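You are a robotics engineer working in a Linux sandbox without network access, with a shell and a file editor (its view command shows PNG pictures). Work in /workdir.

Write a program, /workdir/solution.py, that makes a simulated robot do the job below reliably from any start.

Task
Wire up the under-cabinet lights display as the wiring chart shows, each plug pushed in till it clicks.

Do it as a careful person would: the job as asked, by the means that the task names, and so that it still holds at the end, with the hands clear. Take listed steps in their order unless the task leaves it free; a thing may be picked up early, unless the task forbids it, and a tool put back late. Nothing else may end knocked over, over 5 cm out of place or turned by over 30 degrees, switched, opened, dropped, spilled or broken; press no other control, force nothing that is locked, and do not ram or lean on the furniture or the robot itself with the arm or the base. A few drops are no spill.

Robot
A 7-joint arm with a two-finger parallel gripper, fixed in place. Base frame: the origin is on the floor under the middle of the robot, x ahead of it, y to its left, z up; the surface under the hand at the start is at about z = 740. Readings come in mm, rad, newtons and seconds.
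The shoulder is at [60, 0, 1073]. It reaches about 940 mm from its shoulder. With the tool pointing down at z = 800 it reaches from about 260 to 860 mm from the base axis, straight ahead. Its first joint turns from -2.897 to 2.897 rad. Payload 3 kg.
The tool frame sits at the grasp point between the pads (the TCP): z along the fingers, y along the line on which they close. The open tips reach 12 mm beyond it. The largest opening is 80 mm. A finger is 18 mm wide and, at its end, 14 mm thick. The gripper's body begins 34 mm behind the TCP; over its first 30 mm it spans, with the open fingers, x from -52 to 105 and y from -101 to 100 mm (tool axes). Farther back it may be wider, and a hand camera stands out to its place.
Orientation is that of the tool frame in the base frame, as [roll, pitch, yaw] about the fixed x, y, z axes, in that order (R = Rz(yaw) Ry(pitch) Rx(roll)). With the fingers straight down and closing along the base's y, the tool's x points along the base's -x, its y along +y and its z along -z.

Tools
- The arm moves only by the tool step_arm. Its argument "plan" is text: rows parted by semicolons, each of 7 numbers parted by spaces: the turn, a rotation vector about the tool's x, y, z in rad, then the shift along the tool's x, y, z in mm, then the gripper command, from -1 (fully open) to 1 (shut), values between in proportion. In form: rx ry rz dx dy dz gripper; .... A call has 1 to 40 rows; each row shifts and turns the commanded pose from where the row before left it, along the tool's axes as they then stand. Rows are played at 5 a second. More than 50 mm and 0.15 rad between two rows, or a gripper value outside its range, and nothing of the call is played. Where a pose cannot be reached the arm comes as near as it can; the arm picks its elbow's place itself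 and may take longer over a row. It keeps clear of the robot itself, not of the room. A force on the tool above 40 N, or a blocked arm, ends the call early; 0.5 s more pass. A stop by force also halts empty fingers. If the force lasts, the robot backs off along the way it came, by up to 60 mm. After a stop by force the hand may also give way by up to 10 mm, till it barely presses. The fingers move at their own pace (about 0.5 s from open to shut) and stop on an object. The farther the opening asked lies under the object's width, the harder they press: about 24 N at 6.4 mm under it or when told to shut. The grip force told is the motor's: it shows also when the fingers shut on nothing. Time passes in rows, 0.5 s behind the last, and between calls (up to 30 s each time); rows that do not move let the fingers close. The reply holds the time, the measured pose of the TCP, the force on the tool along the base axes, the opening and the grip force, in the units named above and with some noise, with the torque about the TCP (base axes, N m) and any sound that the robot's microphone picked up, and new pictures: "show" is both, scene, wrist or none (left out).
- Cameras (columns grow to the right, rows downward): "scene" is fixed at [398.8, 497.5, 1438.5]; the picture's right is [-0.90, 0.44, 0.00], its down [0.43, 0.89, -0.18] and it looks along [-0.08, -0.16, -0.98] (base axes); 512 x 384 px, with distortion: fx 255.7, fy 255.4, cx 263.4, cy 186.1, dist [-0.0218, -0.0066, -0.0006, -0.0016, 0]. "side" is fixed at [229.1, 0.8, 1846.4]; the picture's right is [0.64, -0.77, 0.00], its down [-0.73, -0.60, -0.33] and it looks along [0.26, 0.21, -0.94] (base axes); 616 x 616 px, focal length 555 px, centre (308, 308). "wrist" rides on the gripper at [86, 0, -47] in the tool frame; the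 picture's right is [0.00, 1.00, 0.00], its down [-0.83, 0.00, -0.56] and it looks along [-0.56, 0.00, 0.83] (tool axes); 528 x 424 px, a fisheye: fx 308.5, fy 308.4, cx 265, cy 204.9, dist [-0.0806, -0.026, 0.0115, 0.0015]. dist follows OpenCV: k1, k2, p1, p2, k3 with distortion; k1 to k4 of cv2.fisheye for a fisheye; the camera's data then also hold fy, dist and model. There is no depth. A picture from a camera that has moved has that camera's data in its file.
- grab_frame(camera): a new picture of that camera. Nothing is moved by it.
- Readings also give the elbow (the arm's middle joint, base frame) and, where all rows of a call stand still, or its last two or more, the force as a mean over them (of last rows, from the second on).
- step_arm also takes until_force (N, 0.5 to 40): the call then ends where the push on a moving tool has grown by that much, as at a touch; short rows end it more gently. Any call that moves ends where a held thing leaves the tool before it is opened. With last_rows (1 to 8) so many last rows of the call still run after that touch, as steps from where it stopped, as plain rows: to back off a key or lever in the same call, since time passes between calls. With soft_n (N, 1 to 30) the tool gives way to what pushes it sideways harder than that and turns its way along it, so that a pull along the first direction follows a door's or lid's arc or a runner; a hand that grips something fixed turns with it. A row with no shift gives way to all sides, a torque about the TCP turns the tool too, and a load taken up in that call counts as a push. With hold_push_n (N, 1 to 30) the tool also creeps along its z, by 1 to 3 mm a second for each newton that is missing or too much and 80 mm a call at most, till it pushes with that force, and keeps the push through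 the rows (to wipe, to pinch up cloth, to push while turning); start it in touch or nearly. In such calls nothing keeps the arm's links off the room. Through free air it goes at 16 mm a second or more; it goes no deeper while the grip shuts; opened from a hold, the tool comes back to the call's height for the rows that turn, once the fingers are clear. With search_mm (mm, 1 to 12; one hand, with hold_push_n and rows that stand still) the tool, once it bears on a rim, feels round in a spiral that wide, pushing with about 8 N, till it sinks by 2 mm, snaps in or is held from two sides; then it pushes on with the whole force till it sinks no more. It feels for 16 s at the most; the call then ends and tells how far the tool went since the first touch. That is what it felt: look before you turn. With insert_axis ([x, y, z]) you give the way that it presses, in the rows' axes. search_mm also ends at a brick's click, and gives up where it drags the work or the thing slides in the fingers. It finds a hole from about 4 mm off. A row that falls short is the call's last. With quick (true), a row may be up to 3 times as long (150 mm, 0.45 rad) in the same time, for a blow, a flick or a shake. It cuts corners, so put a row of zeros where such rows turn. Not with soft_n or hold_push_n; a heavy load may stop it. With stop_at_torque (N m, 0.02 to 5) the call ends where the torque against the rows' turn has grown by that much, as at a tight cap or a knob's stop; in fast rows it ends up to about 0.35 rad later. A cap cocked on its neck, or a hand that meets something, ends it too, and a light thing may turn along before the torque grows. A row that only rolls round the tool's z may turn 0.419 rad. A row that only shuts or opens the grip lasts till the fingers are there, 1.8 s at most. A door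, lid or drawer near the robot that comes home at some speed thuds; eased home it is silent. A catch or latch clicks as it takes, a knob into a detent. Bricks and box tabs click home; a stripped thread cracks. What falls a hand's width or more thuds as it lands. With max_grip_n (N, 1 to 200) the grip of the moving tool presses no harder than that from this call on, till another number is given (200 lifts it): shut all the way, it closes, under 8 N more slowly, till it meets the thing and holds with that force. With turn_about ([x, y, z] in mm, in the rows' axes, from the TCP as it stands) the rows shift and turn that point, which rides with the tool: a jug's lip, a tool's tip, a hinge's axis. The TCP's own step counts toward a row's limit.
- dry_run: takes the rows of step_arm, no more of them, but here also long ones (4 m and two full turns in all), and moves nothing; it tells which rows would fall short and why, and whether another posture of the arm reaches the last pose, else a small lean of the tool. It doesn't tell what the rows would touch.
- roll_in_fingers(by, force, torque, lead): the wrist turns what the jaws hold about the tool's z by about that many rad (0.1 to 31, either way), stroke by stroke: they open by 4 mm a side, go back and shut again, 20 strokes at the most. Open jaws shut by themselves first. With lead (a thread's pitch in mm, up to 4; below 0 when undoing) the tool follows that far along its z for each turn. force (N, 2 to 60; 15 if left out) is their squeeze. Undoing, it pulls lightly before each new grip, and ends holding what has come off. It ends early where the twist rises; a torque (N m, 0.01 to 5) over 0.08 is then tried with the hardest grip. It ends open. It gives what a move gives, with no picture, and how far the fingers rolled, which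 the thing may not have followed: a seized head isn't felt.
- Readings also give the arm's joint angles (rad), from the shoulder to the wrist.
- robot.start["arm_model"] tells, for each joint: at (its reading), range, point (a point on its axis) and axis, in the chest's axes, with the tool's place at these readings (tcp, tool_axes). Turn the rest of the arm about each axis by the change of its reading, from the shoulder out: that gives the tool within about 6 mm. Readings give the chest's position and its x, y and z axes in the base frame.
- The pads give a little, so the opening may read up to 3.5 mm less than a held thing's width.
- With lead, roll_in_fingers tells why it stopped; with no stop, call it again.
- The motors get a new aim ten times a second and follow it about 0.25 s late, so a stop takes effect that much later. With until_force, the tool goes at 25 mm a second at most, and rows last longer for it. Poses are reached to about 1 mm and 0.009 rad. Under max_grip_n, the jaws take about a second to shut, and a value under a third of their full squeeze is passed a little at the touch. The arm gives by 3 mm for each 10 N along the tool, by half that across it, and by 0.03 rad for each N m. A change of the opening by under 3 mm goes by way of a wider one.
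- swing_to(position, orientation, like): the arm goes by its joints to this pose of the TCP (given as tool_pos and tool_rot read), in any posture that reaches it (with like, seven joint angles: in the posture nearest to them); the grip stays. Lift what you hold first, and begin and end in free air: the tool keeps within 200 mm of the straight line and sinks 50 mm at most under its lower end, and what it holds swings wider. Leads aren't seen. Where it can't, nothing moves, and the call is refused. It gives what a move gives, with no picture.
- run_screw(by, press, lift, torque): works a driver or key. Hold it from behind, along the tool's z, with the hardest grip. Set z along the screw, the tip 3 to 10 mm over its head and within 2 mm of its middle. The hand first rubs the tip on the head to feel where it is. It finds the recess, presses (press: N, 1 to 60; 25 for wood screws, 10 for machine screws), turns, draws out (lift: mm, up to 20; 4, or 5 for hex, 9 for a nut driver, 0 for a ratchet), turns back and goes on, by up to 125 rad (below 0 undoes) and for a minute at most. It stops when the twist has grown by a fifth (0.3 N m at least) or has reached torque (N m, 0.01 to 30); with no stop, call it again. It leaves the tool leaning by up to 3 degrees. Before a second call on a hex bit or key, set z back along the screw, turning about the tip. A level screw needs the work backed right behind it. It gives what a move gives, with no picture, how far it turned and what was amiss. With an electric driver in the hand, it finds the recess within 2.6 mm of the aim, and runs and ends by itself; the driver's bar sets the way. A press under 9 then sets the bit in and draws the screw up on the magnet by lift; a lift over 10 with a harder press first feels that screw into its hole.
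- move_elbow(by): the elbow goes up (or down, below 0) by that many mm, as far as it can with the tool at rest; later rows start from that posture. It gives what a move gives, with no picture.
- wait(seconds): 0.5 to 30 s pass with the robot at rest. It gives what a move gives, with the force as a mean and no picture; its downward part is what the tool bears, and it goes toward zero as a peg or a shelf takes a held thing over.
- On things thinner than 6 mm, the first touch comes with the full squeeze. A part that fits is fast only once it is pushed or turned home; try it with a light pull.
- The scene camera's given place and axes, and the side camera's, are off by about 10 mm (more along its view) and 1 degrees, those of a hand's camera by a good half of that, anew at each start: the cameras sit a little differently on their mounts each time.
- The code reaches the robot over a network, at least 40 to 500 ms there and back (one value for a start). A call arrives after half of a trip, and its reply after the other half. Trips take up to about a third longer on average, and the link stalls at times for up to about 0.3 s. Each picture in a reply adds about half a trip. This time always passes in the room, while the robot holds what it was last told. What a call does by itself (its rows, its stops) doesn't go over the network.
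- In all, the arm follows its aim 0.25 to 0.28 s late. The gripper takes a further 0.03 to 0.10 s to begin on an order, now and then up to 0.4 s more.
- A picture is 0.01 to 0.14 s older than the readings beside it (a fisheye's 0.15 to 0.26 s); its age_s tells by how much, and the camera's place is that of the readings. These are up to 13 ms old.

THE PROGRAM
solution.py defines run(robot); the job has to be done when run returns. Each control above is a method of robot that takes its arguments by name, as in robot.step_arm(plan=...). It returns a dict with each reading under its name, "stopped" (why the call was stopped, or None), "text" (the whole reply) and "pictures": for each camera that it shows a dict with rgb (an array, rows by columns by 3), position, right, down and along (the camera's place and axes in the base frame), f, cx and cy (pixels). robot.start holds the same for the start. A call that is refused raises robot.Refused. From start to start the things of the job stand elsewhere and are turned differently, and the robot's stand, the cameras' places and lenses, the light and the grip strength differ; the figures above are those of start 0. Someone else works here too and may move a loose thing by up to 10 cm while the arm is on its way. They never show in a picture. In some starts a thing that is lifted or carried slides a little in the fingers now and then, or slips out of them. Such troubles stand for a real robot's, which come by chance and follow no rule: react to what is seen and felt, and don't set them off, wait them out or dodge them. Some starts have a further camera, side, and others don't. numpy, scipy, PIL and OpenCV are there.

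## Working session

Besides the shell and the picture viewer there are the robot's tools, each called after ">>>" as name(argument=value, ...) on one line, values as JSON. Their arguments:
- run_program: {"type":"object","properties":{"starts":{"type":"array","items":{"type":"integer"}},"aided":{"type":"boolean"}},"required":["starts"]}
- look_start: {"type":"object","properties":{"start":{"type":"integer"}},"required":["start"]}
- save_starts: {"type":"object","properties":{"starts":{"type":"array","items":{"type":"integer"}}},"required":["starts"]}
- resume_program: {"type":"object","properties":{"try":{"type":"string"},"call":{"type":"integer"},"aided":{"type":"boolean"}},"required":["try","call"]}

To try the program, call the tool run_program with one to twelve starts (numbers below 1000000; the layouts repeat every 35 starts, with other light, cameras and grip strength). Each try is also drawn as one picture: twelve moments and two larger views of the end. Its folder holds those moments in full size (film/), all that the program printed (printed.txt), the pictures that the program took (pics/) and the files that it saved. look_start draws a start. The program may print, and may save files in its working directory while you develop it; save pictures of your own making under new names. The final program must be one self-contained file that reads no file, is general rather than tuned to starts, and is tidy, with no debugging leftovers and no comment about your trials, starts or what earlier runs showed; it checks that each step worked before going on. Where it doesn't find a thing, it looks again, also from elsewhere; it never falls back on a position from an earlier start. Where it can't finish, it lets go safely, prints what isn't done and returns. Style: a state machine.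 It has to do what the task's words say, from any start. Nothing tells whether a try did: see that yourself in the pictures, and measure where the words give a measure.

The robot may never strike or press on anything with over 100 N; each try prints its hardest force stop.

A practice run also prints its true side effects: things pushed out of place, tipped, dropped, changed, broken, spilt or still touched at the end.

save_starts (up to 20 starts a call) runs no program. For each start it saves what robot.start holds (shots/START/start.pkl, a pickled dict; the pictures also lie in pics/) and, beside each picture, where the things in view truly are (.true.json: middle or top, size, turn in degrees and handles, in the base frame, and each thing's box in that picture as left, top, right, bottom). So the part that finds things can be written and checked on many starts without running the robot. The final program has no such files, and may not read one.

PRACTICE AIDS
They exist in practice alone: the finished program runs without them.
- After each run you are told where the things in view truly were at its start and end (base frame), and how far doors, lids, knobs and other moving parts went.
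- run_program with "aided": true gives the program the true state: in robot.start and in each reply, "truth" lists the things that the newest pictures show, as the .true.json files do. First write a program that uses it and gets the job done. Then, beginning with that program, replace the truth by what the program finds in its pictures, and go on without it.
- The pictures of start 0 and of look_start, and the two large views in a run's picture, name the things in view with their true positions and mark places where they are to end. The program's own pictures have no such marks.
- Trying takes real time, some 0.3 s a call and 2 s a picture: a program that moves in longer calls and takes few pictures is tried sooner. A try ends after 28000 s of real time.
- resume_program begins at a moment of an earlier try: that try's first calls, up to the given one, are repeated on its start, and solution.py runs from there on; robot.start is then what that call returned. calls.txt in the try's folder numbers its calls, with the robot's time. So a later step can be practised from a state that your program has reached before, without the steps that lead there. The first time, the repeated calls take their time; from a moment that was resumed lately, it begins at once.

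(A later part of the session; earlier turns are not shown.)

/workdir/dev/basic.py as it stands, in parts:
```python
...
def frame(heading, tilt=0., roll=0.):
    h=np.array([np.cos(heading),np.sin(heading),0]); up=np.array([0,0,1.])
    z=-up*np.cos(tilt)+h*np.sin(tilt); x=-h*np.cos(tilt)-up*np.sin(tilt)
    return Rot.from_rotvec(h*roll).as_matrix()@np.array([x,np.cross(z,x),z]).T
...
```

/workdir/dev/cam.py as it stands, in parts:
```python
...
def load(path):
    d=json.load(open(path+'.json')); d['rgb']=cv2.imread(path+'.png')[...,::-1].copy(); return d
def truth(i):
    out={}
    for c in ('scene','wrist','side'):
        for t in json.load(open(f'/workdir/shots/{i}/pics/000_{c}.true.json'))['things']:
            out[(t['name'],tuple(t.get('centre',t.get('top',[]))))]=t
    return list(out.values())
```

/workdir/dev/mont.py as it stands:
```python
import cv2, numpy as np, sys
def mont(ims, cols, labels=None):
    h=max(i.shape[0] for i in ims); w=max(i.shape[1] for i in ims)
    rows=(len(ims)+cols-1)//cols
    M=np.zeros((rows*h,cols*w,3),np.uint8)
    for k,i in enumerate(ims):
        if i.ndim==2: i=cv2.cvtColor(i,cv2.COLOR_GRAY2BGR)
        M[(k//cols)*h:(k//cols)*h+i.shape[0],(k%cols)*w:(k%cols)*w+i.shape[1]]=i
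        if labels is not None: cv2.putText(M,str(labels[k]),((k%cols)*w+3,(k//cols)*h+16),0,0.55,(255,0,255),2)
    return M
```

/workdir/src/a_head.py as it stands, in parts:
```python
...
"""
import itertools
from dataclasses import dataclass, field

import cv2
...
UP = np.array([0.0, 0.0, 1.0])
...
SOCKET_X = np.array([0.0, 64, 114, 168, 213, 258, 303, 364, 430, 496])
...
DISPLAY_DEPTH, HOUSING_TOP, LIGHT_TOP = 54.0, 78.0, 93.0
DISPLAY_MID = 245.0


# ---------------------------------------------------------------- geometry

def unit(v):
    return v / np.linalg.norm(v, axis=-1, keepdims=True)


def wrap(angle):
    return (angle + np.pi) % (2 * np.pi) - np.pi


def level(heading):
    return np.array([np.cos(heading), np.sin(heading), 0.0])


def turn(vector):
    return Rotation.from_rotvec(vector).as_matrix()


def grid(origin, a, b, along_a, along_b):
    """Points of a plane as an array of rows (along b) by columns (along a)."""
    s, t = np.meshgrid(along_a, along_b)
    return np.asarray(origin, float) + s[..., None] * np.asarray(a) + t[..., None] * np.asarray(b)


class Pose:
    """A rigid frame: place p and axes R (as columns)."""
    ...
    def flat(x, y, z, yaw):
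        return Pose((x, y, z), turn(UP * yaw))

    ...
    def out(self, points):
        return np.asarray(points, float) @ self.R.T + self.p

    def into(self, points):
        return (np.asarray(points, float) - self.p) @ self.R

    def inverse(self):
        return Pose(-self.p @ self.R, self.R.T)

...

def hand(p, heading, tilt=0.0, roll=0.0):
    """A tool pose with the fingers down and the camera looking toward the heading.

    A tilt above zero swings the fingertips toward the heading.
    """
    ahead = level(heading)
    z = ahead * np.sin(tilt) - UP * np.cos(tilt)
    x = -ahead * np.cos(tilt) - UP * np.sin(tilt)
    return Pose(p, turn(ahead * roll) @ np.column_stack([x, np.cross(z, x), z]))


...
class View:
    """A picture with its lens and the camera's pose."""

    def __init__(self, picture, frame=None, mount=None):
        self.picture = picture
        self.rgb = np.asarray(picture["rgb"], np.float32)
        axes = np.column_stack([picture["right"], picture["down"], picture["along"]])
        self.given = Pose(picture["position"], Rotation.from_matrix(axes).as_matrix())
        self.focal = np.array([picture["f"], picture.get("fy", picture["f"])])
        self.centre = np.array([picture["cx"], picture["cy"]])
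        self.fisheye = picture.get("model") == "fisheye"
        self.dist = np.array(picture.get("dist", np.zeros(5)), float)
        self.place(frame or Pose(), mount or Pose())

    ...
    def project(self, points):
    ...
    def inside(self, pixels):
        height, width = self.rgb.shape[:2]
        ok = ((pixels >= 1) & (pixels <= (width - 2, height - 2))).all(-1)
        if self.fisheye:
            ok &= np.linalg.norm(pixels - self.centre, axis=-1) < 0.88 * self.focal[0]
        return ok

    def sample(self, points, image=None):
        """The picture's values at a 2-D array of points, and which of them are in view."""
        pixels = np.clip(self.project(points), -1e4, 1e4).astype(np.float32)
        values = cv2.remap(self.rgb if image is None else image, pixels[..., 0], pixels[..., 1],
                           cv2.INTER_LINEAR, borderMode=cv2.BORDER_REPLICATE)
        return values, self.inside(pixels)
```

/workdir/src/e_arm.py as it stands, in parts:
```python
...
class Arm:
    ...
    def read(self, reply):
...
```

```bash
cd /workdir; cat > dev/kin.py <<'E'
import pickle,numpy as np
exec(open('/workdir/src/a_head.py').read())
np.set_printoptions(precision=2,suppress=True,linewidth=160)
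M=pickle.load(open('/workdir/shots/0/start.pkl','rb'))['arm_model']
at=np.array(M['at']); rng=np.array(M['range']); pts=np.array(M['point'])+[0,0,1073]; ax=unit(np.array(M['axis']))
T0=Pose(np.array(M['tcp'])+[0,0,1073],Rotation.from_matrix(np.array(M['tool_axes']).T).as_matrix())
def fk(q):
    T=Pose()
    for i in range(7):
        R=turn(ax[i]*(q[i]-at[i])); T=T*Pose(pts[i]-R@pts[i],R)
    return T*T0
def ik(T,q0):
    def e(x):
        q=np.r_[x[:2],0,x[2:]]; D=T.inverse()*fk(q); return np.r_[D.p,200*Rotation.from_matrix(D.R).as_rotvec()]
    s=least_squares(e,np.delete(q0,2)); return np.r_[s.x[:2],0,s.x[2:]],s.cost
if __name__=='__main__':
    for z in (755,793,860):
      for r in (200,250,300,350,450,700,780,810):
        print(z,r,*[ (ik(hand((60+r,0,z),0,t),np.array([0,.4,0,2.4,0,.4,0]))[0][[1,3,5]]) for t in (0,.2)])
    for s in (5,13):
        L=pickle.load(open(f'/workdir/runs/006_start{s}/log.pkl','rb'))
        for t,r,p in L['views'][:11]: print(t,r['joint angles'],r['t'])
    L=pickle.load(open(f'/workdir/runs/006_start3/log.pkl','rb')); print(L['views'][11][1]['text'][-300:])
E
python3 dev/kin.py; python3 -c "
import sys,pickle; sys.path.insert(0,'dev')
from mont import *
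ims=[]
for s in (6,13,32):
    L=pickle.load(open(f'/workdir/runs/006_start{s}/log.pkl','rb'))
    ims+=[L['views'][k][2]['rgb'][...,::-1] for k in (10,11,12,14)]
cv2.imwrite('v/a.png',mont(ims,4))"
```

```text
755 200 [ 0.3   3.21 -0.37] [ 0.56  3.23 -0.85]
755 250 [ 0.28  3.09 -0.22] [ 0.44  3.14 -0.64]
755 300 [ 0.29  2.96 -0.1 ] [ 0.4   3.02 -0.48]
755 350 [0.33 2.82 0.  ] [ 0.4   2.89 -0.35]
755 450 [0.44 2.51 0.19] [ 0.47  2.61 -0.14]
755 700 [0.91 1.53 0.7 ] [0.86 1.7  0.38]
755 780 [1.22 0.92 0.99] [1.09 1.25 0.61]
755 810 [1.47 0.47 1.17] [1.22 0.99 0.73]
793 200 [-0.02  3.28 -0.12] [ 0.22  3.33 -0.61]
793 250 [ 0.03  3.14 -0.03] [ 0.17  3.22 -0.44]
793 300 [0.09 3.   0.05] [ 0.18  3.09 -0.32]
793 350 [0.17 2.85 0.12] [ 0.22  2.95 -0.22]
793 450 [0.32 2.54 0.28] [ 0.33  2.65 -0.04]
793 700 [0.83 1.56 0.75] [0.78 1.74 0.43]
793 780 [1.14 0.98 1.02] [1.01 1.29 0.64]
793 810 [1.42 0.47 1.24] [1.13 1.05 0.76]
860 200 [-0.7   3.36  0.49] [-2.07  3.72  1.29]
860 250 [-0.42  3.19  0.37] [-0.43  3.31  0.06]
860 300 [-0.25  3.04  0.35] [-0.25  3.15  0.04]
860 350 [-0.11  2.89  0.37] [-0.11  3.    0.05]
860 450 [0.12 2.57 0.45] [0.1  2.69 0.15]
860 700 [0.71 1.58 0.85] [0.64 1.77 0.53]
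860 780 [1.02 1.02 1.1 ] [0.88 1.34 0.73]
860 810 [1.32 0.47 1.34] [1.01 1.11 0.83]
over [0.086, -0.454, -0.246, 2.714, -0.154, 1.023, -0.079] 2.6
cal [-1.255, -0.841, 1.358, 2.988, 1.403, 0.817, -1.176] 7.5
cal [-1.613, -0.541, 1.346, 2.81, 1.236, 1.025, -1.274] 10.1
cal [-1.018, -0.93, 1.534, 2.911, 1.388, 0.855, -0.14] 13.0
cal [-0.972, -0.785, 1.412, 2.965, 1.382, 0.806, -1.419] 16.4
cal [-1.194, -1.021, 1.672, 2.95, 1.316, 0.639, -0.817] 19.4
cal [-1.913, -0.66, 1.52, 2.779, 1.241, 0.799, -2.063] 22.4
cal [-1.864, -0.845, 1.576, 2.798, 1.384, 0.829, -0.885] 25.8
cal [-2.302, -0.775, 1.812, 2.635, 1.555, 0.805, -1.761] 28.4
cal [-1.669, -0.84, 1.761, 2.768, 1.183, 0.929, -1.011] 31.0
chart [-1.271, -0.953, 1.115, 2.728, 1.185, 0.997, -0.993] 33.8
over [-0.058, -0.44, -0.267, 2.705, -0.187, 1.016, -0.183] 3.0
cal [0.234, -0.393, -0.948, 3.028, -0.757, 0.323, -0.012] 6.5
cal [0.731, -0.529, -1.454, 2.852, -0.288, 0.555, -0.379] 9.7
cal [0.518, -0.305, -0.803, 3.023, -0.822, 0.342, 1.11] 13.3
cal [0.764, -0.429, -1.18, 3.012, -0.93, 0.396, -0.11] 17.2
cal [0.321, -0.26, -0.757, 2.923, -1.347, 0.503, 0.782] 20.9
cal [0.74, -0.374, -1.616, 2.752, -0.668, 0.449, -0.867] 24.4
cal [0.569, -0.093, -1.326, 2.822, -0.297, 0.255, 0.119] 28.5
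cal [1.299, -0.386, -2.262, 2.632, -0.693, 0.194, -0.344] 32.0
cal [1.578, -0.175, -2.051, 2.808, -0.541, 0.492, 0.045] 35.2
chart [2.098, 0.539, -2.346, 2.733, 0.805, 0.654, -0.89] 38.9
5.5, 307.1, 1140.2]
out of reach, approached as far as the arm can: row 20 (row 20: the arm is stretched; short by 19.0 mm and 0.0 rad)
joints allow a turn about the tool's z of: [1.571, -4.189]
chest position: [0.1, 0.1, 1072.9]
chest axes: [[1.0, 0.0, 0.0], [0.0, 1.0, -0.0001], [0.0, 0.0001, 1.0]]
```

View /workdir/v/a.png

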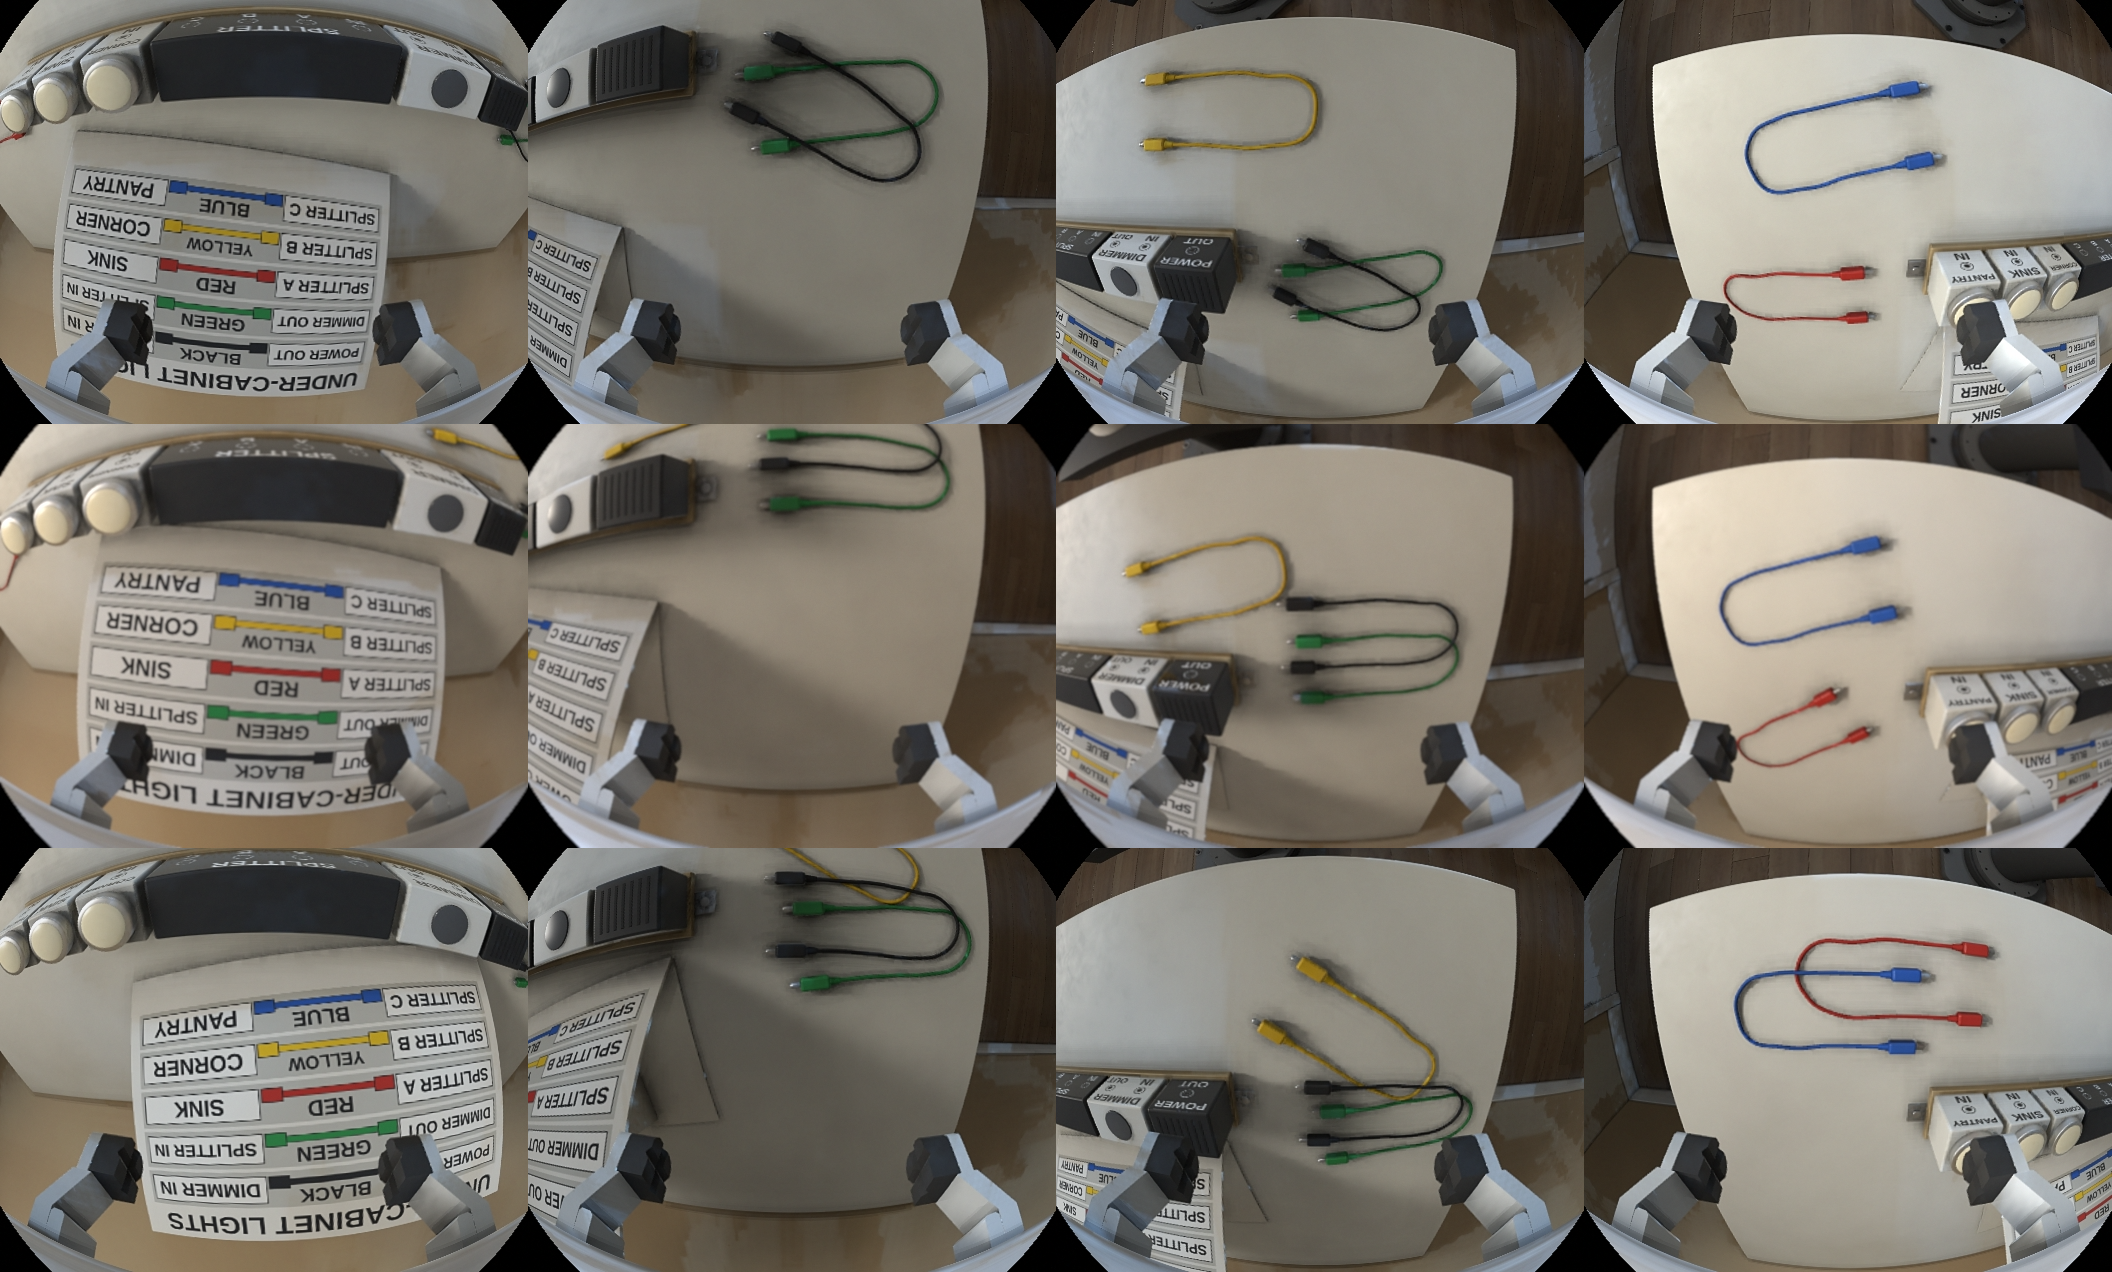

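```bash
cd /workdir; cat > dev/data.py <<'E'
import sys,pickle,glob,time; sys.path.insert(0,'/workdir/dev')
import numpy as np
np.set_printoptions(precision=2,suppress=True,linewidth=170)
for _f in sorted(glob.glob('/workdir/src/*.py')): exec(compile(open(_f).read(),_f,'exec'))
from mont import mont
from cam import truth
def logs(pat):
    for f in sorted(glob.glob(f'/workdir/runs/{pat}/log.pkl'),key=lambda f:(f.split('/')[-2][:3],int(f.split('start')[-1].split('/')[0]))):
        L=pickle.load(open(f,'rb')); L['start']=int(f.split('start')[-1].split('/')[0]); L['Dp']=Pose(*L['D']); L['M']=Pose(*L['mount'])
        L['V']=[(t,r,View(p,L['Dp'],L['M'] if p.get('model')=='fisheye' else None)) for t,r,p in L['views']]
        for t,r,v in L['V']:
            v.tool=L['Dp'].inverse()*Pose(r['tool_pos'],Rotation.from_euler('xyz',r['tool_rot']).as_matrix()); v.width=r['gripper_width']
        yield L
def bgr(v): return np.clip(v[...,::-1],0,255).astype(np.uint8).copy()
E
cat > dev/t3.py <<'E'
from data import *
S={}
for L in logs('006*'):
    T=[t for t in truth(L['start']) if 'plug' in t['name']]; tb=[]
    for tag,r,v in L['V'][11:]:
        tab=np.median(v.rgb[60:280,100:430].reshape(-1,3),0); tb.append(tab)
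        for t in T:
            p=L['Dp'].into(t['centre']); uv=v.project(p)
            if not v.inside(uv) or uv[1]>285 or np.linalg.norm(p-v.pose.p)>400: continue
            c=v.sample(grid(p,(1,0,0),(0,1,0),[-2,0,2],[-2,0,2]))[0].mean((0,1))
            loc=np.median(v.sample(grid(p,(1,0,0),(0,1,0),np.arange(-30,31,6),np.arange(-30,31,6)))[0].reshape(-1,3),0)
            w=c/tab; S.setdefault(t['name'],[]).append(np.r_[w/w.sum(),c/loc,c.max()])
    print(L['start'],np.array(tb)[[0,2,3]].ravel())
for k,v in S.items(): print(k,len(v)); print(np.percentile(v,[0,50,100],axis=0))
E
python3 dev/t3.py
```

```text
1 [116. 112. 100. 174. 176. 174. 201. 196. 181.]
3 [124. 117. 104. 157. 156. 152. 205. 197. 181.]
5 [118. 108.  94. 162. 159. 151. 196. 185. 169.]
6 [118. 115. 105. 160. 164. 164. 199. 197. 186.]
7 [125. 113.  97. 169. 162. 153. 193. 178. 160.]
13 [137. 126. 111. 179. 175. 170. 201. 190. 174.]
15 [144. 135. 120. 188. 185. 179. 228. 217. 201.]
16 [125. 119. 106. 158. 160. 157. 192. 187. 174.]
27 [116. 110. 103. 185. 186. 187. 205. 198. 190.]
32 [ 86.  83.  75. 155. 159. 158. 177. 173. 161.]
33 [128. 123. 113. 176. 179. 180. 203. 199. 189.]
34 [ 94.  89.  81. 156. 155. 153. 169. 163. 154.]
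black plug 43
[[ 0.29  0.32  0.32  0.2   0.21  0.22 21.68]
 [ 0.32  0.33  0.35  0.28  0.28  0.3  32.99]
 [ 0.35  0.33  0.39  0.5   0.51  0.55 59.44]]
green plug 30
[[ 0.18  0.47  0.29  0.26  0.68  0.38 54.78]
 [ 0.2   0.5   0.3   0.32  0.78  0.46 76.17]
 [ 0.22  0.52  0.33  0.47  1.01  0.74 96.35]]
yellow plug 35
[[  0.43   0.39   0.07   0.98   0.82   0.16 120.13]
 [  0.49   0.4    0.1    1.08   0.92   0.24 151.85]
 [  0.52   0.41   0.18   1.25   1.09   0.48 194.34]]
blue plug 48
[[  0.14   0.28   0.43   0.23   0.43   0.84 123.47]
 [  0.15   0.28   0.57   0.26   0.47   0.92 150.21]
 [  0.27   0.31   0.58   0.54   0.65   1.02 177.15]]
red plug 38
[[  0.46   0.19   0.17   0.85   0.26   0.24 137.24]
 [  0.61   0.2    0.19   0.91   0.3    0.29 157.14]
 [  0.65   0.27   0.26   1.02   0.6    0.61 190.99]]
```

```bash
cd /workdir; python3 - <<'E'
s=open('src/a_head.py').read()
s=s.replace('''DISPLAY_MID = 245.0
''','''DISPLAY_MID = 245.0
DISPLAY_BOXES = [((-35, 0, 0), (330, DISPLAY_DEPTH, 80)), ((330, 0, 0), (526, DISPLAY_DEPTH, LIGHT_TOP)),
                 ((-39, -5, 0), (530, 59, 14)), ((-57, 17, 0), (548, 37, 6))]

# The chart: a leaning board, with its frame's origin in the middle of its lower edge.
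CHART_HALF_WIDTH, CHART_DEPTH, CHART_TOP = 210.0, 193.0, 265.0
CHART_SLOPE = np.array([0.0, np.sin(0.52), np.cos(0.52)])
CHART_ROWS = [237.0, 193.0, 149.0, 105.0, 61.0]

# A plug: its frame is in the middle of the body, with x toward the metal tip.
PLUG_HALF = np.array([14.0, 6.5, 6.5])
PLUG_TIP = 24.0
CABLE_RADIUS = 2.0
HUES = {"red": 0.0, "yellow": 48.0, "green": 138.0, "blue": 222.0}
COLOURS = ["black", *HUES]
''')
s=s.replace('''def hand(p,''','''def box_distance(points, low, high):
    """Distance from an axis-aligned box; below zero inside it."""
    beyond = np.maximum(np.subtract(low, points), np.subtract(points, high))
    return np.linalg.norm(np.maximum(beyond, 0), axis=-1) + np.minimum(beyond.max(-1), 0)


def behind_box(eye, points, low, high):
    """Which points an axis-aligned box hides from the eye."""
    ray = points - eye + 1e-9
    a, b = (np.subtract(low, eye)) / ray, (np.subtract(high, eye)) / ray
    enter, leave = np.minimum(a, b).max(-1), np.maximum(a, b).min(-1)
    return (enter < leave) & (enter < 1) & (leave > 0)


def hand(p,''')
s=s.replace('''def __init__(self, picture, frame=None, mount=None):
        self.picture = picture
''','''def __init__(self, picture, frame=None, mount=None, tool=None, width=80.0):
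        self.picture = picture
        self.tool, self.width = tool, width
''')
s+='''
    def behind_hand(self, points):
        """Which points the fingers or the gripper's body hide."""
        eye, points = self.tool.into(self.pose.p), self.tool.into(points)
        hidden = behind_box(eye, points, (-60, -110, -110), (26, 110, -31))
        for side in (np.array([1, 1, 1]), np.array([1, -1, 1])):
            gap = self.width / 2
            hidden |= behind_box(eye * side, points * side, (-10, gap - 1.2, -9), (10, gap + 15.5, 13.2))
            hidden |= behind_box(eye * side, points * side, (-12, gap + 2, -35), (12, gap + 29, -3))
        return hidden

    @cached_property
    def paint(self):
        """For each lead colour, an image of how much of each pixel has that colour (0 to 1)."""
        rgb = cv2.GaussianBlur(self.rgb, (0, 0), 0.6) + 4
        value = rgb.max(-1)
        plain = (rgb.min(-1) > 0.72 * value) & (value > 0.7 * np.median(value))
        white = np.median(rgb[plain] / value[plain, None], axis=0) if plain.any() else np.ones(3)
        hue, saturation, value = cv2.split(cv2.cvtColor((rgb / white).astype(np.float32), cv2.COLOR_RGB2HSV))
        size = int(np.clip(26 * self.focal[0] / max(self.pose.p[2], 1), 15, 91)) | 1
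        ground = cv2.blur(cv2.morphologyEx(value, cv2.MORPH_CLOSE, np.ones((size, size))), (size, size))
        vivid = np.clip((saturation - 0.2) / 0.26, 0, 1)
        paint = {colour: vivid * np.clip((26 - abs((hue - mid + 180) % 360 - 180)) / 6, 0, 1)
                 for colour, mid in HUES.items()}
        paint["yellow"] *= np.clip((saturation - 0.28) / 0.2, 0, 1) * np.clip((value / ground - 0.3) / 0.1, 0, 1)
        paint["black"] = np.clip((0.6 - value / ground) / 0.24, 0, 1) * np.clip((0.42 - saturation) / 0.12, 0, 1)
        return {colour: image.astype(np.float32) for colour, image in paint.items()}
'''
s=s.replace("import itertools\n","import itertools\nfrom functools import cached_property\n")
open('src/a_head.py','w').write(s)
E
cat > src/c_chart.py <<'E'


# ---------------------------------------------------------------- reading the chart

def chart_points(xs, slopes):
    return grid((0, 0, 0), (1, 0, 0), CHART_SLOPE, xs, slopes)


def find_chart(view):
    """The chart's pose, by the lead drawn in each of its rows. Returns the match (1 at best) and the pose."""
    pale = cv2.GaussianBlur(view.rgb.min(-1), (0, 0), 1.0) + 10
    ink = np.clip(1.6 * (1 - pale / cv2.morphologyEx(pale, cv2.MORPH_CLOSE, np.ones((25, 25)))), 0, 1)
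    drawn = np.vstack([chart_points([-55, -30, -10, 10, 30, 55], CHART_ROWS).reshape(-1, 3),
                       chart_points([-62, -48, 48, 62], np.add.outer(CHART_ROWS, [-4, 4]).ravel()).reshape(-1, 3)])
    blank = np.vstack([chart_points([-55, -30, 0, 30, 55], np.add(CHART_ROWS, -11)).reshape(-1, 3),
                       chart_points([-55, 55], np.add(CHART_ROWS, 12)).reshape(-1, 3),
                       chart_points([-39, 39], np.add(CHART_ROWS, -6)).reshape(-1, 3)])
    probes = np.vstack([drawn, blank])
    weights = np.r_[np.full(len(drawn), 1 / len(drawn)), np.full(len(blank), -1 / len(blank))]
    best = np.array([DISPLAY_MID, 230.0, 0.0])
    for spans, steps, blur in (((220, 170, 0.5), (8, 6, 0.05), 2.0), ((14, 10, 0.07), (1, 1, 0.01), 0.5)):
        xs, ys, yaws = (mid + np.arange(-span, span + 1e-6, step) for mid, span, step in zip(best, spans, steps))
        places = grid((0, 0, 0), (1, 0, 0), (0, 1, 0), xs, ys).reshape(-1, 1, 3)
        soft = cv2.GaussianBlur(ink, (0, 0), blur)
        scores = np.array([np.multiply(*view.sample(places + probes @ turn(UP * yaw).T, soft)) @ weights
                           for yaw in yaws])
        i, j = np.unravel_index(scores.argmax(), scores.shape)
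        best = np.array([*places[j, 0, :2], yaws[i]])
    return scores.max(), Pose.flat(best[0], best[1], 0, best[2])


def word_shape(view, points):
    """The dark word on a patch, cut to its outline and scaled to a common size, as a unit vector."""
    gray = cv2.GaussianBlur(view.sample(points)[0].mean(-1), (0, 0), 0.8)
    ink = 1 - gray / np.maximum(cv2.morphologyEx(gray, cv2.MORPH_CLOSE, np.ones((41, 41))), 1)
    rows = np.nonzero(ink.mean(1) > (ink.mean(1).max() + ink.mean(1).min()) / 2)[0]
    profile = np.percentile(ink, 90, axis=0)
    cols = np.nonzero(profile > 0.45 * profile.max())[0]
    if len(rows) < 2 or len(cols) < 2:
        return np.zeros(16 * 80)
    word = cv2.resize(ink[rows[0]:rows[-1] + 1, cols[0]:cols[-1] + 1], (80, 16), interpolation=cv2.INTER_AREA)
    word = cv2.GaussianBlur(word, (0, 0), 1.3)
    return unit((word - word.mean()).ravel())


def best_pairing(scores):
    """The column for each row that gives the highest total, and its lead over the next best pairing."""
    ranked = sorted(((sum(scores[row][col] for row, col in enumerate(order)), order)
                     for order in itertools.permutations(range(len(scores)))), reverse=True)
    return ranked[0][1], ranked[0][0] - ranked[1][0]


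def read_chart(view, chart, labels_view):
    """The two sockets for each colour, or None if the reading is in doubt.

    The rows run from the power supply over the dimmer to the splitter's outputs A, B and C. The word
    that ends each of the last three is compared with the labels on the lights.
    """
    icons = chart.out(chart_points([-59, -55, -51, -25, 0, 25, 51, 55, 59], CHART_ROWS))
    colours, colour_lead = best_pairing(np.transpose([view.sample(icons, view.paint[c])[0].mean(1) for c in COLOURS]))
    words = [word_shape(view, chart.out(chart_points(np.arange(72, 186, 0.5), row + np.arange(17.5, -3, -0.5))))
             for row in CHART_ROWS[2:]]
    labels = [word_shape(labels_view, grid((x, 0, 0), (1, 0, 0), UP, np.arange(-27, 27, 0.25),
                                           np.arange(74.5, 56, -0.25))) for x in SOCKET_X[7:]]
    lights, word_lead = best_pairing(np.array(words) @ np.array(labels).T)
    if colour_lead < 0.4 or word_lead < 0.3:
        return None
    pairs = [(0, 1), (2, 3)] + [(4 + row, 7 + light) for row, light in enumerate(lights)]
    return {COLOURS[colour]: pair for colour, pair in zip(colours, pairs)}
E
cat > src/d_plugs.py <<'E'


# ---------------------------------------------------------------- finding plugs and cables

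def round_section(x, radius):
    angles = np.arange(12) * np.pi / 6
    return np.column_stack([np.full(12, x), radius * np.cos(angles), radius * np.sin(angles)])


PLUG_PARTS = [      # convex parts that have the lead's colour: body, sleeve and the start of the cable
    np.array([(PLUG_HALF - 1.3 * (1 - keep)) * signs
              for keep in np.eye(3) for signs in itertools.product((-1, 1), repeat=3)]),
    np.vstack([round_section(-13, 4.6), round_section(-24, 3.0)]),
    np.vstack([round_section(-23, CABLE_RADIUS), round_section(-32, CABLE_RADIUS)])]


def plug_pose(x, y, z, yaw, pitch=0.0):
    return Pose((x, y, z), turn(UP * yaw) @ turn((0, -pitch, 0)))


def outline_distance(corners, pixels):
    """Signed distance of pixels from the convex outline of projected corners."""
    hull = corners[cv2.convexHull(corners.astype(np.float32), returnPoints=False)[:, 0]]
    edges = np.roll(hull, -1, 0) - hull + 1e-12
    normals = unit(edges[:, ::-1] * (1, -1))
    return (pixels @ normals.T - (hull * normals).sum(1)).max(1)


class Outline:
    """The pixels around a plug in one view, to compare with the plug's outline in trial poses."""

    def __init__(self, view, colour, plug, margin=5.0):
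        self.view = view
        toward = unit(plug.p - view.pose.p)
        across = unit(np.cross(toward, plug.R[:, 0]))
        span = np.arange(-40, 40.1, 0.7)
        points = grid(plug.p, across, np.cross(toward, across), span, span)
        paint, seen = view.sample(points, view.paint[colour])
        other = sum(view.sample(points, view.paint[c])[0] for c in HUES if c != colour)
        pixels = view.project(points).reshape(-1, 2)
        self.scale = view.focal[0] / np.linalg.norm(plug.p - view.pose.p)
        self.pixels = pixels
        near = self.distances(plug)[:2].min(0) < margin * self.scale
        usable = (seen & ~view.behind_hand(points) & (ndimage.maximum_filter(other, 3) < 0.5)).ravel()
        self.visible = (near & usable).sum() / max(near.sum(), 1)
        self.pixels, self.paint = pixels[near & usable], paint.ravel()[near & usable]

    def distances(self, plug):
        return np.array([outline_distance(self.view.project(plug.out(part)), self.pixels) for part in PLUG_PARTS])

    def cover(self, plug, softness=0.0):
        return 0.5 - 0.5 * np.tanh(self.distances(plug).min(0) / (1.0 + softness * self.scale))

    def overlap(self, plug):
        """Shared over joint area of the outline and the paint."""
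        cover = self.cover(plug)
        return np.minimum(cover, self.paint).sum() / (np.maximum(cover, self.paint).sum() + 1e-6)


def fit_lying_plug(views, colour, guess):
    """Fits a plug on or just above the table to its outlines. Returns the pose and the worst overlap."""
    x = np.array([*guess.p[:2], PLUG_HALF[2], guess.yaw, 0.0])
    outlines = []
    for margin, softness in ((7.0, 1.2), (4.0, 0.0)):
        outlines = [Outline(view, colour, plug_pose(*x), margin) for view in views]
        if min(outline.visible for outline in outlines) < 0.5:
            return guess, 0.0

        def errors(trial):
            off = [outline.cover(plug_pose(*trial), softness) - outline.paint for outline in outlines]
            stiffness = 4.0 if len(views) == 1 else 0.5
            return np.concatenate(off + [stiffness * np.array([trial[2] - PLUG_HALF[2], 30 * trial[4]])])

        x = least_squares(errors, x, x_scale=(1, 1, 1, 0.05, 0.05), max_nfev=12, ftol=1e-3).x
    return plug_pose(*x), min(outline.overlap(plug_pose(*x)) for outline in outlines)


class Room:
    """What stands on the table, in the display's frame."""

    def __init__(self):
        self.chart = None
        self.low, self.high = np.array([-480.0, -360.0]), np.array([980.0, 460.0])

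    def on_table(self, points, margin=0.0):
        return ((points[..., :2] > self.low + margin) & (points[..., :2] < self.high - margin)).all(-1)

    def note_edges(self, view):
        """Narrows the table's extent to the edges that a view shows, where light turns to dark outward."""
        for axis, bound, way, first, last in ((1, self.low, -1, 150, 420), (0, self.low, -1, 220, 520),
                                              (0, self.high, 1, 700, 1020)):
            outward, along = np.eye(3)[axis] * way, np.eye(3)[1 - axis]
            steps = np.arange(first, last, 2.0)
            points = grid((0, 0, 0), outward, along, steps, view.pose.p @ along + np.arange(-100, 161, 5.0))
            rgb, seen = view.sample(points)
            seen &= ~view.behind_hand(points)
            shade = np.log(rgb.mean(-1) + 10)
            drop = np.median((shade[:, :-6] - shade[:, 6:]) * (seen[:, :-6] & seen[:, 6:]), axis=0)
            lasting = np.median((shade[:, :-14] - shade[:, 14:]) * seen[:, 14:], axis=0)
            drop = np.minimum(drop[:-8], lasting)
            if drop.max() > 0.5:
                bound[axis] = way * steps[3 + int(np.median(np.nonzero(drop > 0.8 * drop.max())[0]))]

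    def hidden(self, view, points):
        """Which points the hand, the display or the chart hide in a view."""
        eye = view.pose.p
        hidden = view.behind_hand(points)
        for low, high in DISPLAY_BOXES:
            hidden |= behind_box(eye, points, np.subtract(low, 2), np.add(high, 2))
        normal = np.cross((1, 0, 0), CHART_SLOPE)
        board = self.chart * Pose((0, 0, 0), np.column_stack([(1, 0, 0), CHART_SLOPE, normal]))
        return hidden | behind_box(board.into(eye), board.into(points), (-CHART_HALF_WIDTH - 3, 0, -6),
                                   (CHART_HALF_WIDTH + 3, CHART_TOP / CHART_SLOPE[2] + 3, 2))


class TopView:
    """A view redrawn as a map of the table, with the paint of each colour."""

    CELL = 1.5
    HEIGHT = 6.0

    def __init__(self, view, room):
        self.view = view
        reach = 1.35 * view.pose.p[2]
        self.xs, self.ys = (np.arange(mid - reach, mid + reach, self.CELL) for mid in view.pose.p[:2])
        self.points = grid((0, 0, self.HEIGHT), (1, 0, 0), (0, 1, 0), self.xs, self.ys)
        pixels = view.project(self.points).astype(np.float32)
        self.seen = view.inside(pixels) & room.on_table(self.points, 3)
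        self.seen &= np.linalg.norm(self.points[..., :2] - view.pose.p[:2], axis=-1) < reach
        self.seen[self.seen] = ~room.hidden(view, self.points[self.seen])
        self.paint = {colour: cv2.remap(image, pixels[..., 0], pixels[..., 1], cv2.INTER_LINEAR) * self.seen
                      for colour, image in view.paint.items()}

    def lookup(self, image, points):
        return ndimage.map_coordinates(image, [(points[..., 1] - self.ys[0]) / self.CELL,
                                               (points[..., 0] - self.xs[0]) / self.CELL], order=1)

    def plugs(self, colour):
        """Plugs of a colour that lie on the table, as (overlap, pose), the best fit first."""
        paint = self.paint[colour]
        bulk = ndimage.gaussian_filter(paint, 5.0 / self.CELL)
        peaks = (bulk > 0.52) & (bulk == ndimage.maximum_filter(bulk, int(15 / self.CELL)))
        probes = np.array([(x, y, 0) for x in (-11, -5, 5, 11) for y in (-3, 3)] + [(-19, 0, 0), (-23, 0, 0), (-28, 0, 0)]
                          + [(21, 0, 0), (26, 0, 0)] + [(x, y, 0) for x in (-8, 8) for y in (-12, 12)], float)
        weights = np.r_[np.ones(11), -np.ones(6)]
        yaws = np.arange(0, 2 * np.pi, 0.13)
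        turned = np.array([probes @ turn(UP * yaw).T for yaw in yaws])
        found = []
        for place in self.points[peaks][np.argsort(-bulk[peaks])[:6]]:
            yaw = yaws[(self.lookup(paint, place + turned) @ weights).argmax()]
            plug, overlap = max((fit_lying_plug([self.view], colour, plug_pose(*place, yaw + flip))
                                 for flip in (0, np.pi)), key=lambda fit: fit[1])
            if overlap > 0.62:
                found.append((overlap, plug))
        found.sort(key=lambda item: -item[0])
        return [item for i, item in enumerate(found)
                if all(np.linalg.norm(item[1].p - better.p) > 12 for _, better in found[:i])]
E
cat > dev/t4.py <<'E'
from data import *
import data
_bp=data.best_pairing
def bp(s):
    r=_bp(s); print('  pair',r[0],round(float(r[1]),2),end=''); return r
data.best_pairing=bp
E=[]
for L in logs('006*'):
    T=[t for t in truth(L['start']) if 'plug' in t['name']]
    room=Room(); t0=time.time(); s,room.chart=find_chart(L['V'][10][2]); W=L['Dp']*room.chart
    w=read_chart(L['V'][10][2],room.chart,L['V'][8][2])
    print('\n',L['start'],round(s,2),room.chart.p,W.out((0,96,0)).round(),np.degrees(W.yaw).round(),w=={'black':(0,1),'green':(2,3),'red':(4,8),'yellow':(5,7),'blue':(6,9)},round(time.time()-t0,1),end=' ')
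    got=set(); t0=time.time()
    for tag,r,v in L['V'][11:]: room.note_edges(v)
    print(room.low,room.high)
    for tag,r,v in L['V'][11:]:
        tv=TopView(v,room)
        for c in COLOURS:
            for o,p in tv.plugs(c):
                k=min((k for k,t in enumerate(T) if c in t['name']),key=lambda k:np.linalg.norm(L['Dp'].into(T[k]['centre'])-p.p))
                e=p.into(L['Dp'].into(T[k]['centre'])); a=np.degrees(wrap(np.radians(T[k]['yaw']+90)-p.yaw-L['Dp'].yaw))
                if np.linalg.norm(e)>4 or abs(a)>8: print('   BAD',c,round(o,2),p.p,e,a.round())
                else: got.add(k); E.append([COLOURS.index(c),o,*e[:2],a])
    print('   missed',[(T[k]['name'],L['Dp'].into(T[k]['centre'])) for k in range(len(T)) if k not in got],round(time.time()-t0,1))
E=np.array(E)
for c in range(5): print(COLOURS[c],E[E[:,0]==c].mean(0)[1:],E[E[:,0]==c].std(0)[1:],E[E[:,0]==c][:,1].min())
E
python3 dev/t4.py
```

```text
  pair (0, 3, 1, 2, 4) 1.81  pair (1, 0, 2) 0.81
 1 0.9 [162. 114.   0.] [625. 491. 740.] -50.0 True 1.1 [-352. -224.] [844. 460.]
   missed [] 4.3
  pair (0, 3, 1, 2, 4) 1.17  pair (1, 0, 2) 0.73
 3 0.75 [349. 175.   0.] [689. 516. 740.] -44.0 True 1.0 [-352. -224.] [844. 460.]
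   BAD black 0.69 [ 462.59 -152.42    6.48] [ 524.84 -229.04    0.13] 167.0
   missed [] 5.1
  pair (0, 3, 1, 2, 4) 1.6  pair (1, 0, 2) 0.85
 5 0.81 [367. 116.   0.] [ 640. -175.  740.] -80.0 True 0.9 [-352. -224.] [846. 460.]
   BAD black 0.78 [  49.92 -152.25    6.54] [ 3.72 -3.05 -0.9 ] -4.0
   missed [] 4.9
  pair (0, 3, 1, 2, 4) 2.0  pair (1, 0, 2) 0.7
 6 0.94 [281. 162.   0.] [680. 502. 740.] -57.0 True 1.0 [-352. -224.] [844. 460.]
   BAD blue 0.65 [553.75 -98.02   6.41] [ 4.55  1.08 -0.67] 1.0
   missed [] 5.1
  pair (0, 3, 1, 2, 4) 2.0  pair (1, 0, 2) 0.42
 7 0.89 [305. 203.   0.] [ 777. -210.  741.] -79.0 True 0.9 [-352. -224.] [844. 460.]
   BAD black 0.82 [ 19.27 -87.63   6.54] [ 3.45 -2.88 -1.08] -1.0
   BAD black 0.77 [  48.74 -151.36    6.57] [ 5.37 -4.5  -1.12] -3.0
   missed [] 4.6
  pair (0, 3, 1, 2, 4) 1.99  pair (1, 0, 2) 0.9
 13 0.91 [219. 114.   0.] [ 639. -105.  740.] -97.0 True 0.9 [-352. -226.] [846. 460.]
   missed [] 4.7
  pair (0, 3, 1, 2, 4) 1.81  pair (1, 0, 2) 0.8
 15 0.85 [148. 143.   0.] [766. 102. 740.] -106.0 True 0.9 [-352. -224.] [844. 460.]
   BAD black 0.86 [ 26.76 -64.55   6.5 ] [ 5.11 -0.64 -0.92] 6.0
   BAD black 0.76 [  33.08 -141.46    6.47] [ 4.56 -0.79 -0.89] -1.0
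   missed [] 4.6
  pair (0, 3, 1, 2, 4) 1.31  pair (1, 0, 2) 0.72
 16 0.82 [321. 145.   0.] [ 720. -213.  740.] -101.0 True 0.9 [-352. -224.] [844. 460.]
   BAD black 0.71 [182.19  63.43   6.53] [-148.37 -158.35    0.38] -24.0
   BAD black 0.87 [  36.21 -100.31    6.5 ] [ 4.34  0.86 -0.7 ] -2.0
   BAD black 0.85 [   9.89 -166.77    6.51] [ 3.98  0.03 -0.72] -3.0
   missed [] 4.9
  pair (0, 3, 1, 2, 4) 1.99  pair (1, 0, 2) 0.71
 27 0.93 [259. 150.   0.] [600. 566. 740.] -40.0 True 0.9 [-352. -224.] [844. 460.]
   BAD black 0.62 [ 591.27 -123.3     6.45] [ 558.88 -167.81   -3.77] 155.0
   missed [] 5.2
  pair (0, 3, 1, 2, 4) 1.8  pair (1, 0, 2) 0.89
 32 0.89 [195. 113.   0.] [ 687. -102.  740.] -80.0 True 0.9 [-352. -224.] [844. 460.]
   missed [] 4.3
  pair (0, 3, 1, 2, 4) 1.57  pair (1, 0, 2) 0.71
 33 0.83 [361. 132.   0.] [ 658. -188.  741.] -92.0 True 0.9 [-352. -224.] [844. 460.]
   BAD red 0.64 [604.73  14.31   6.4 ] [-5.   -0.14 -1.09] -179.0
   missed [] 4.2
  pair (0, 3, 1, 2, 4) 2.0  pair (1, 0, 2) 0.63
 34 0.95 [250. 127.   0.] [702.  31. 740.] -87.0 True 0.9 [-352. -224.] [844. 460.]
   missed [] 4.5
black [0.82 1.43 0.23 0.35] [0.05 0.93 1.02 1.39] 0.700896706507625
red [ 0.85  0.28 -0.51  0.46] [0.04 0.82 0.7  0.7 ] 0.7206221753024695
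yellow [ 0.87  1.24  0.23 -0.27] [0.03 1.05 0.66 1.21] 0.7433571351322819
green [ 0.78  0.36  0.28 -0.95] [0.06 0.72 0.72 1.62] 0.6583204110069496
blue [ 0.85  0.34 -0.4  -0.06] [0.07 0.98 0.6  0.88] 0.6457896438604833
```

```bash
cd /workdir; cat > dev/t5.py <<'E'
from data import *
ims=[]
C=[]
for i in range(40):
  d=pickle.load(open(f'/workdir/shots/{i}/start.pkl','rb')); T=Pose(d['tool_pos'],Rotation.from_euler('xyz',d['tool_rot']).as_matrix())
  for c in ('side','scene'):
    v=View(d['pictures'][c]); e=T.into(v.pose.p)
    if v.inside(v.project(T.out((0,0,-50)))): C.append((unit(e)[0],i,c,T,v,e))
C=[c for c in C if c[0]<0.05]
C.sort(key=lambda c:-unit(c[5])[2])
for _,i,c,T,v,e in C[:6]:
    print(i,c,e)
    y=0
    im=bgr(v.sample(T.out(grid((0,y,0),(1,0,0),UP,np.arange(-110,140,.5),np.arange(-170,50,.5))))[0]**.8*3)
    for k in range(-100,140,20): cv2.line(im,((k+110)*2,0),((k+110)*2,440),(0,255,0) if k else (0,0,255),1)
    for k in range(-160,50,20): cv2.line(im,(0,(k+170)*2),(500,(k+170)*2),(0,255,0) if k else (0,0,255),1)
    ims.append(im)
cv2.imwrite('/workdir/v/a.png',mont(ims,3))
E
python3 dev/t5.py
```

```text
2 scene [ -58.22 -976.06 -380.72]
23 scene [ -13.92 -876.55 -344.66]
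37 scene [ -39.63 -914.54 -385.16]
10 scene [-268.1  -846.99 -406.85]
27 side [-279.75 -767.44 -387.75]
4 scene [  10.8  -730.32 -369.37]
```

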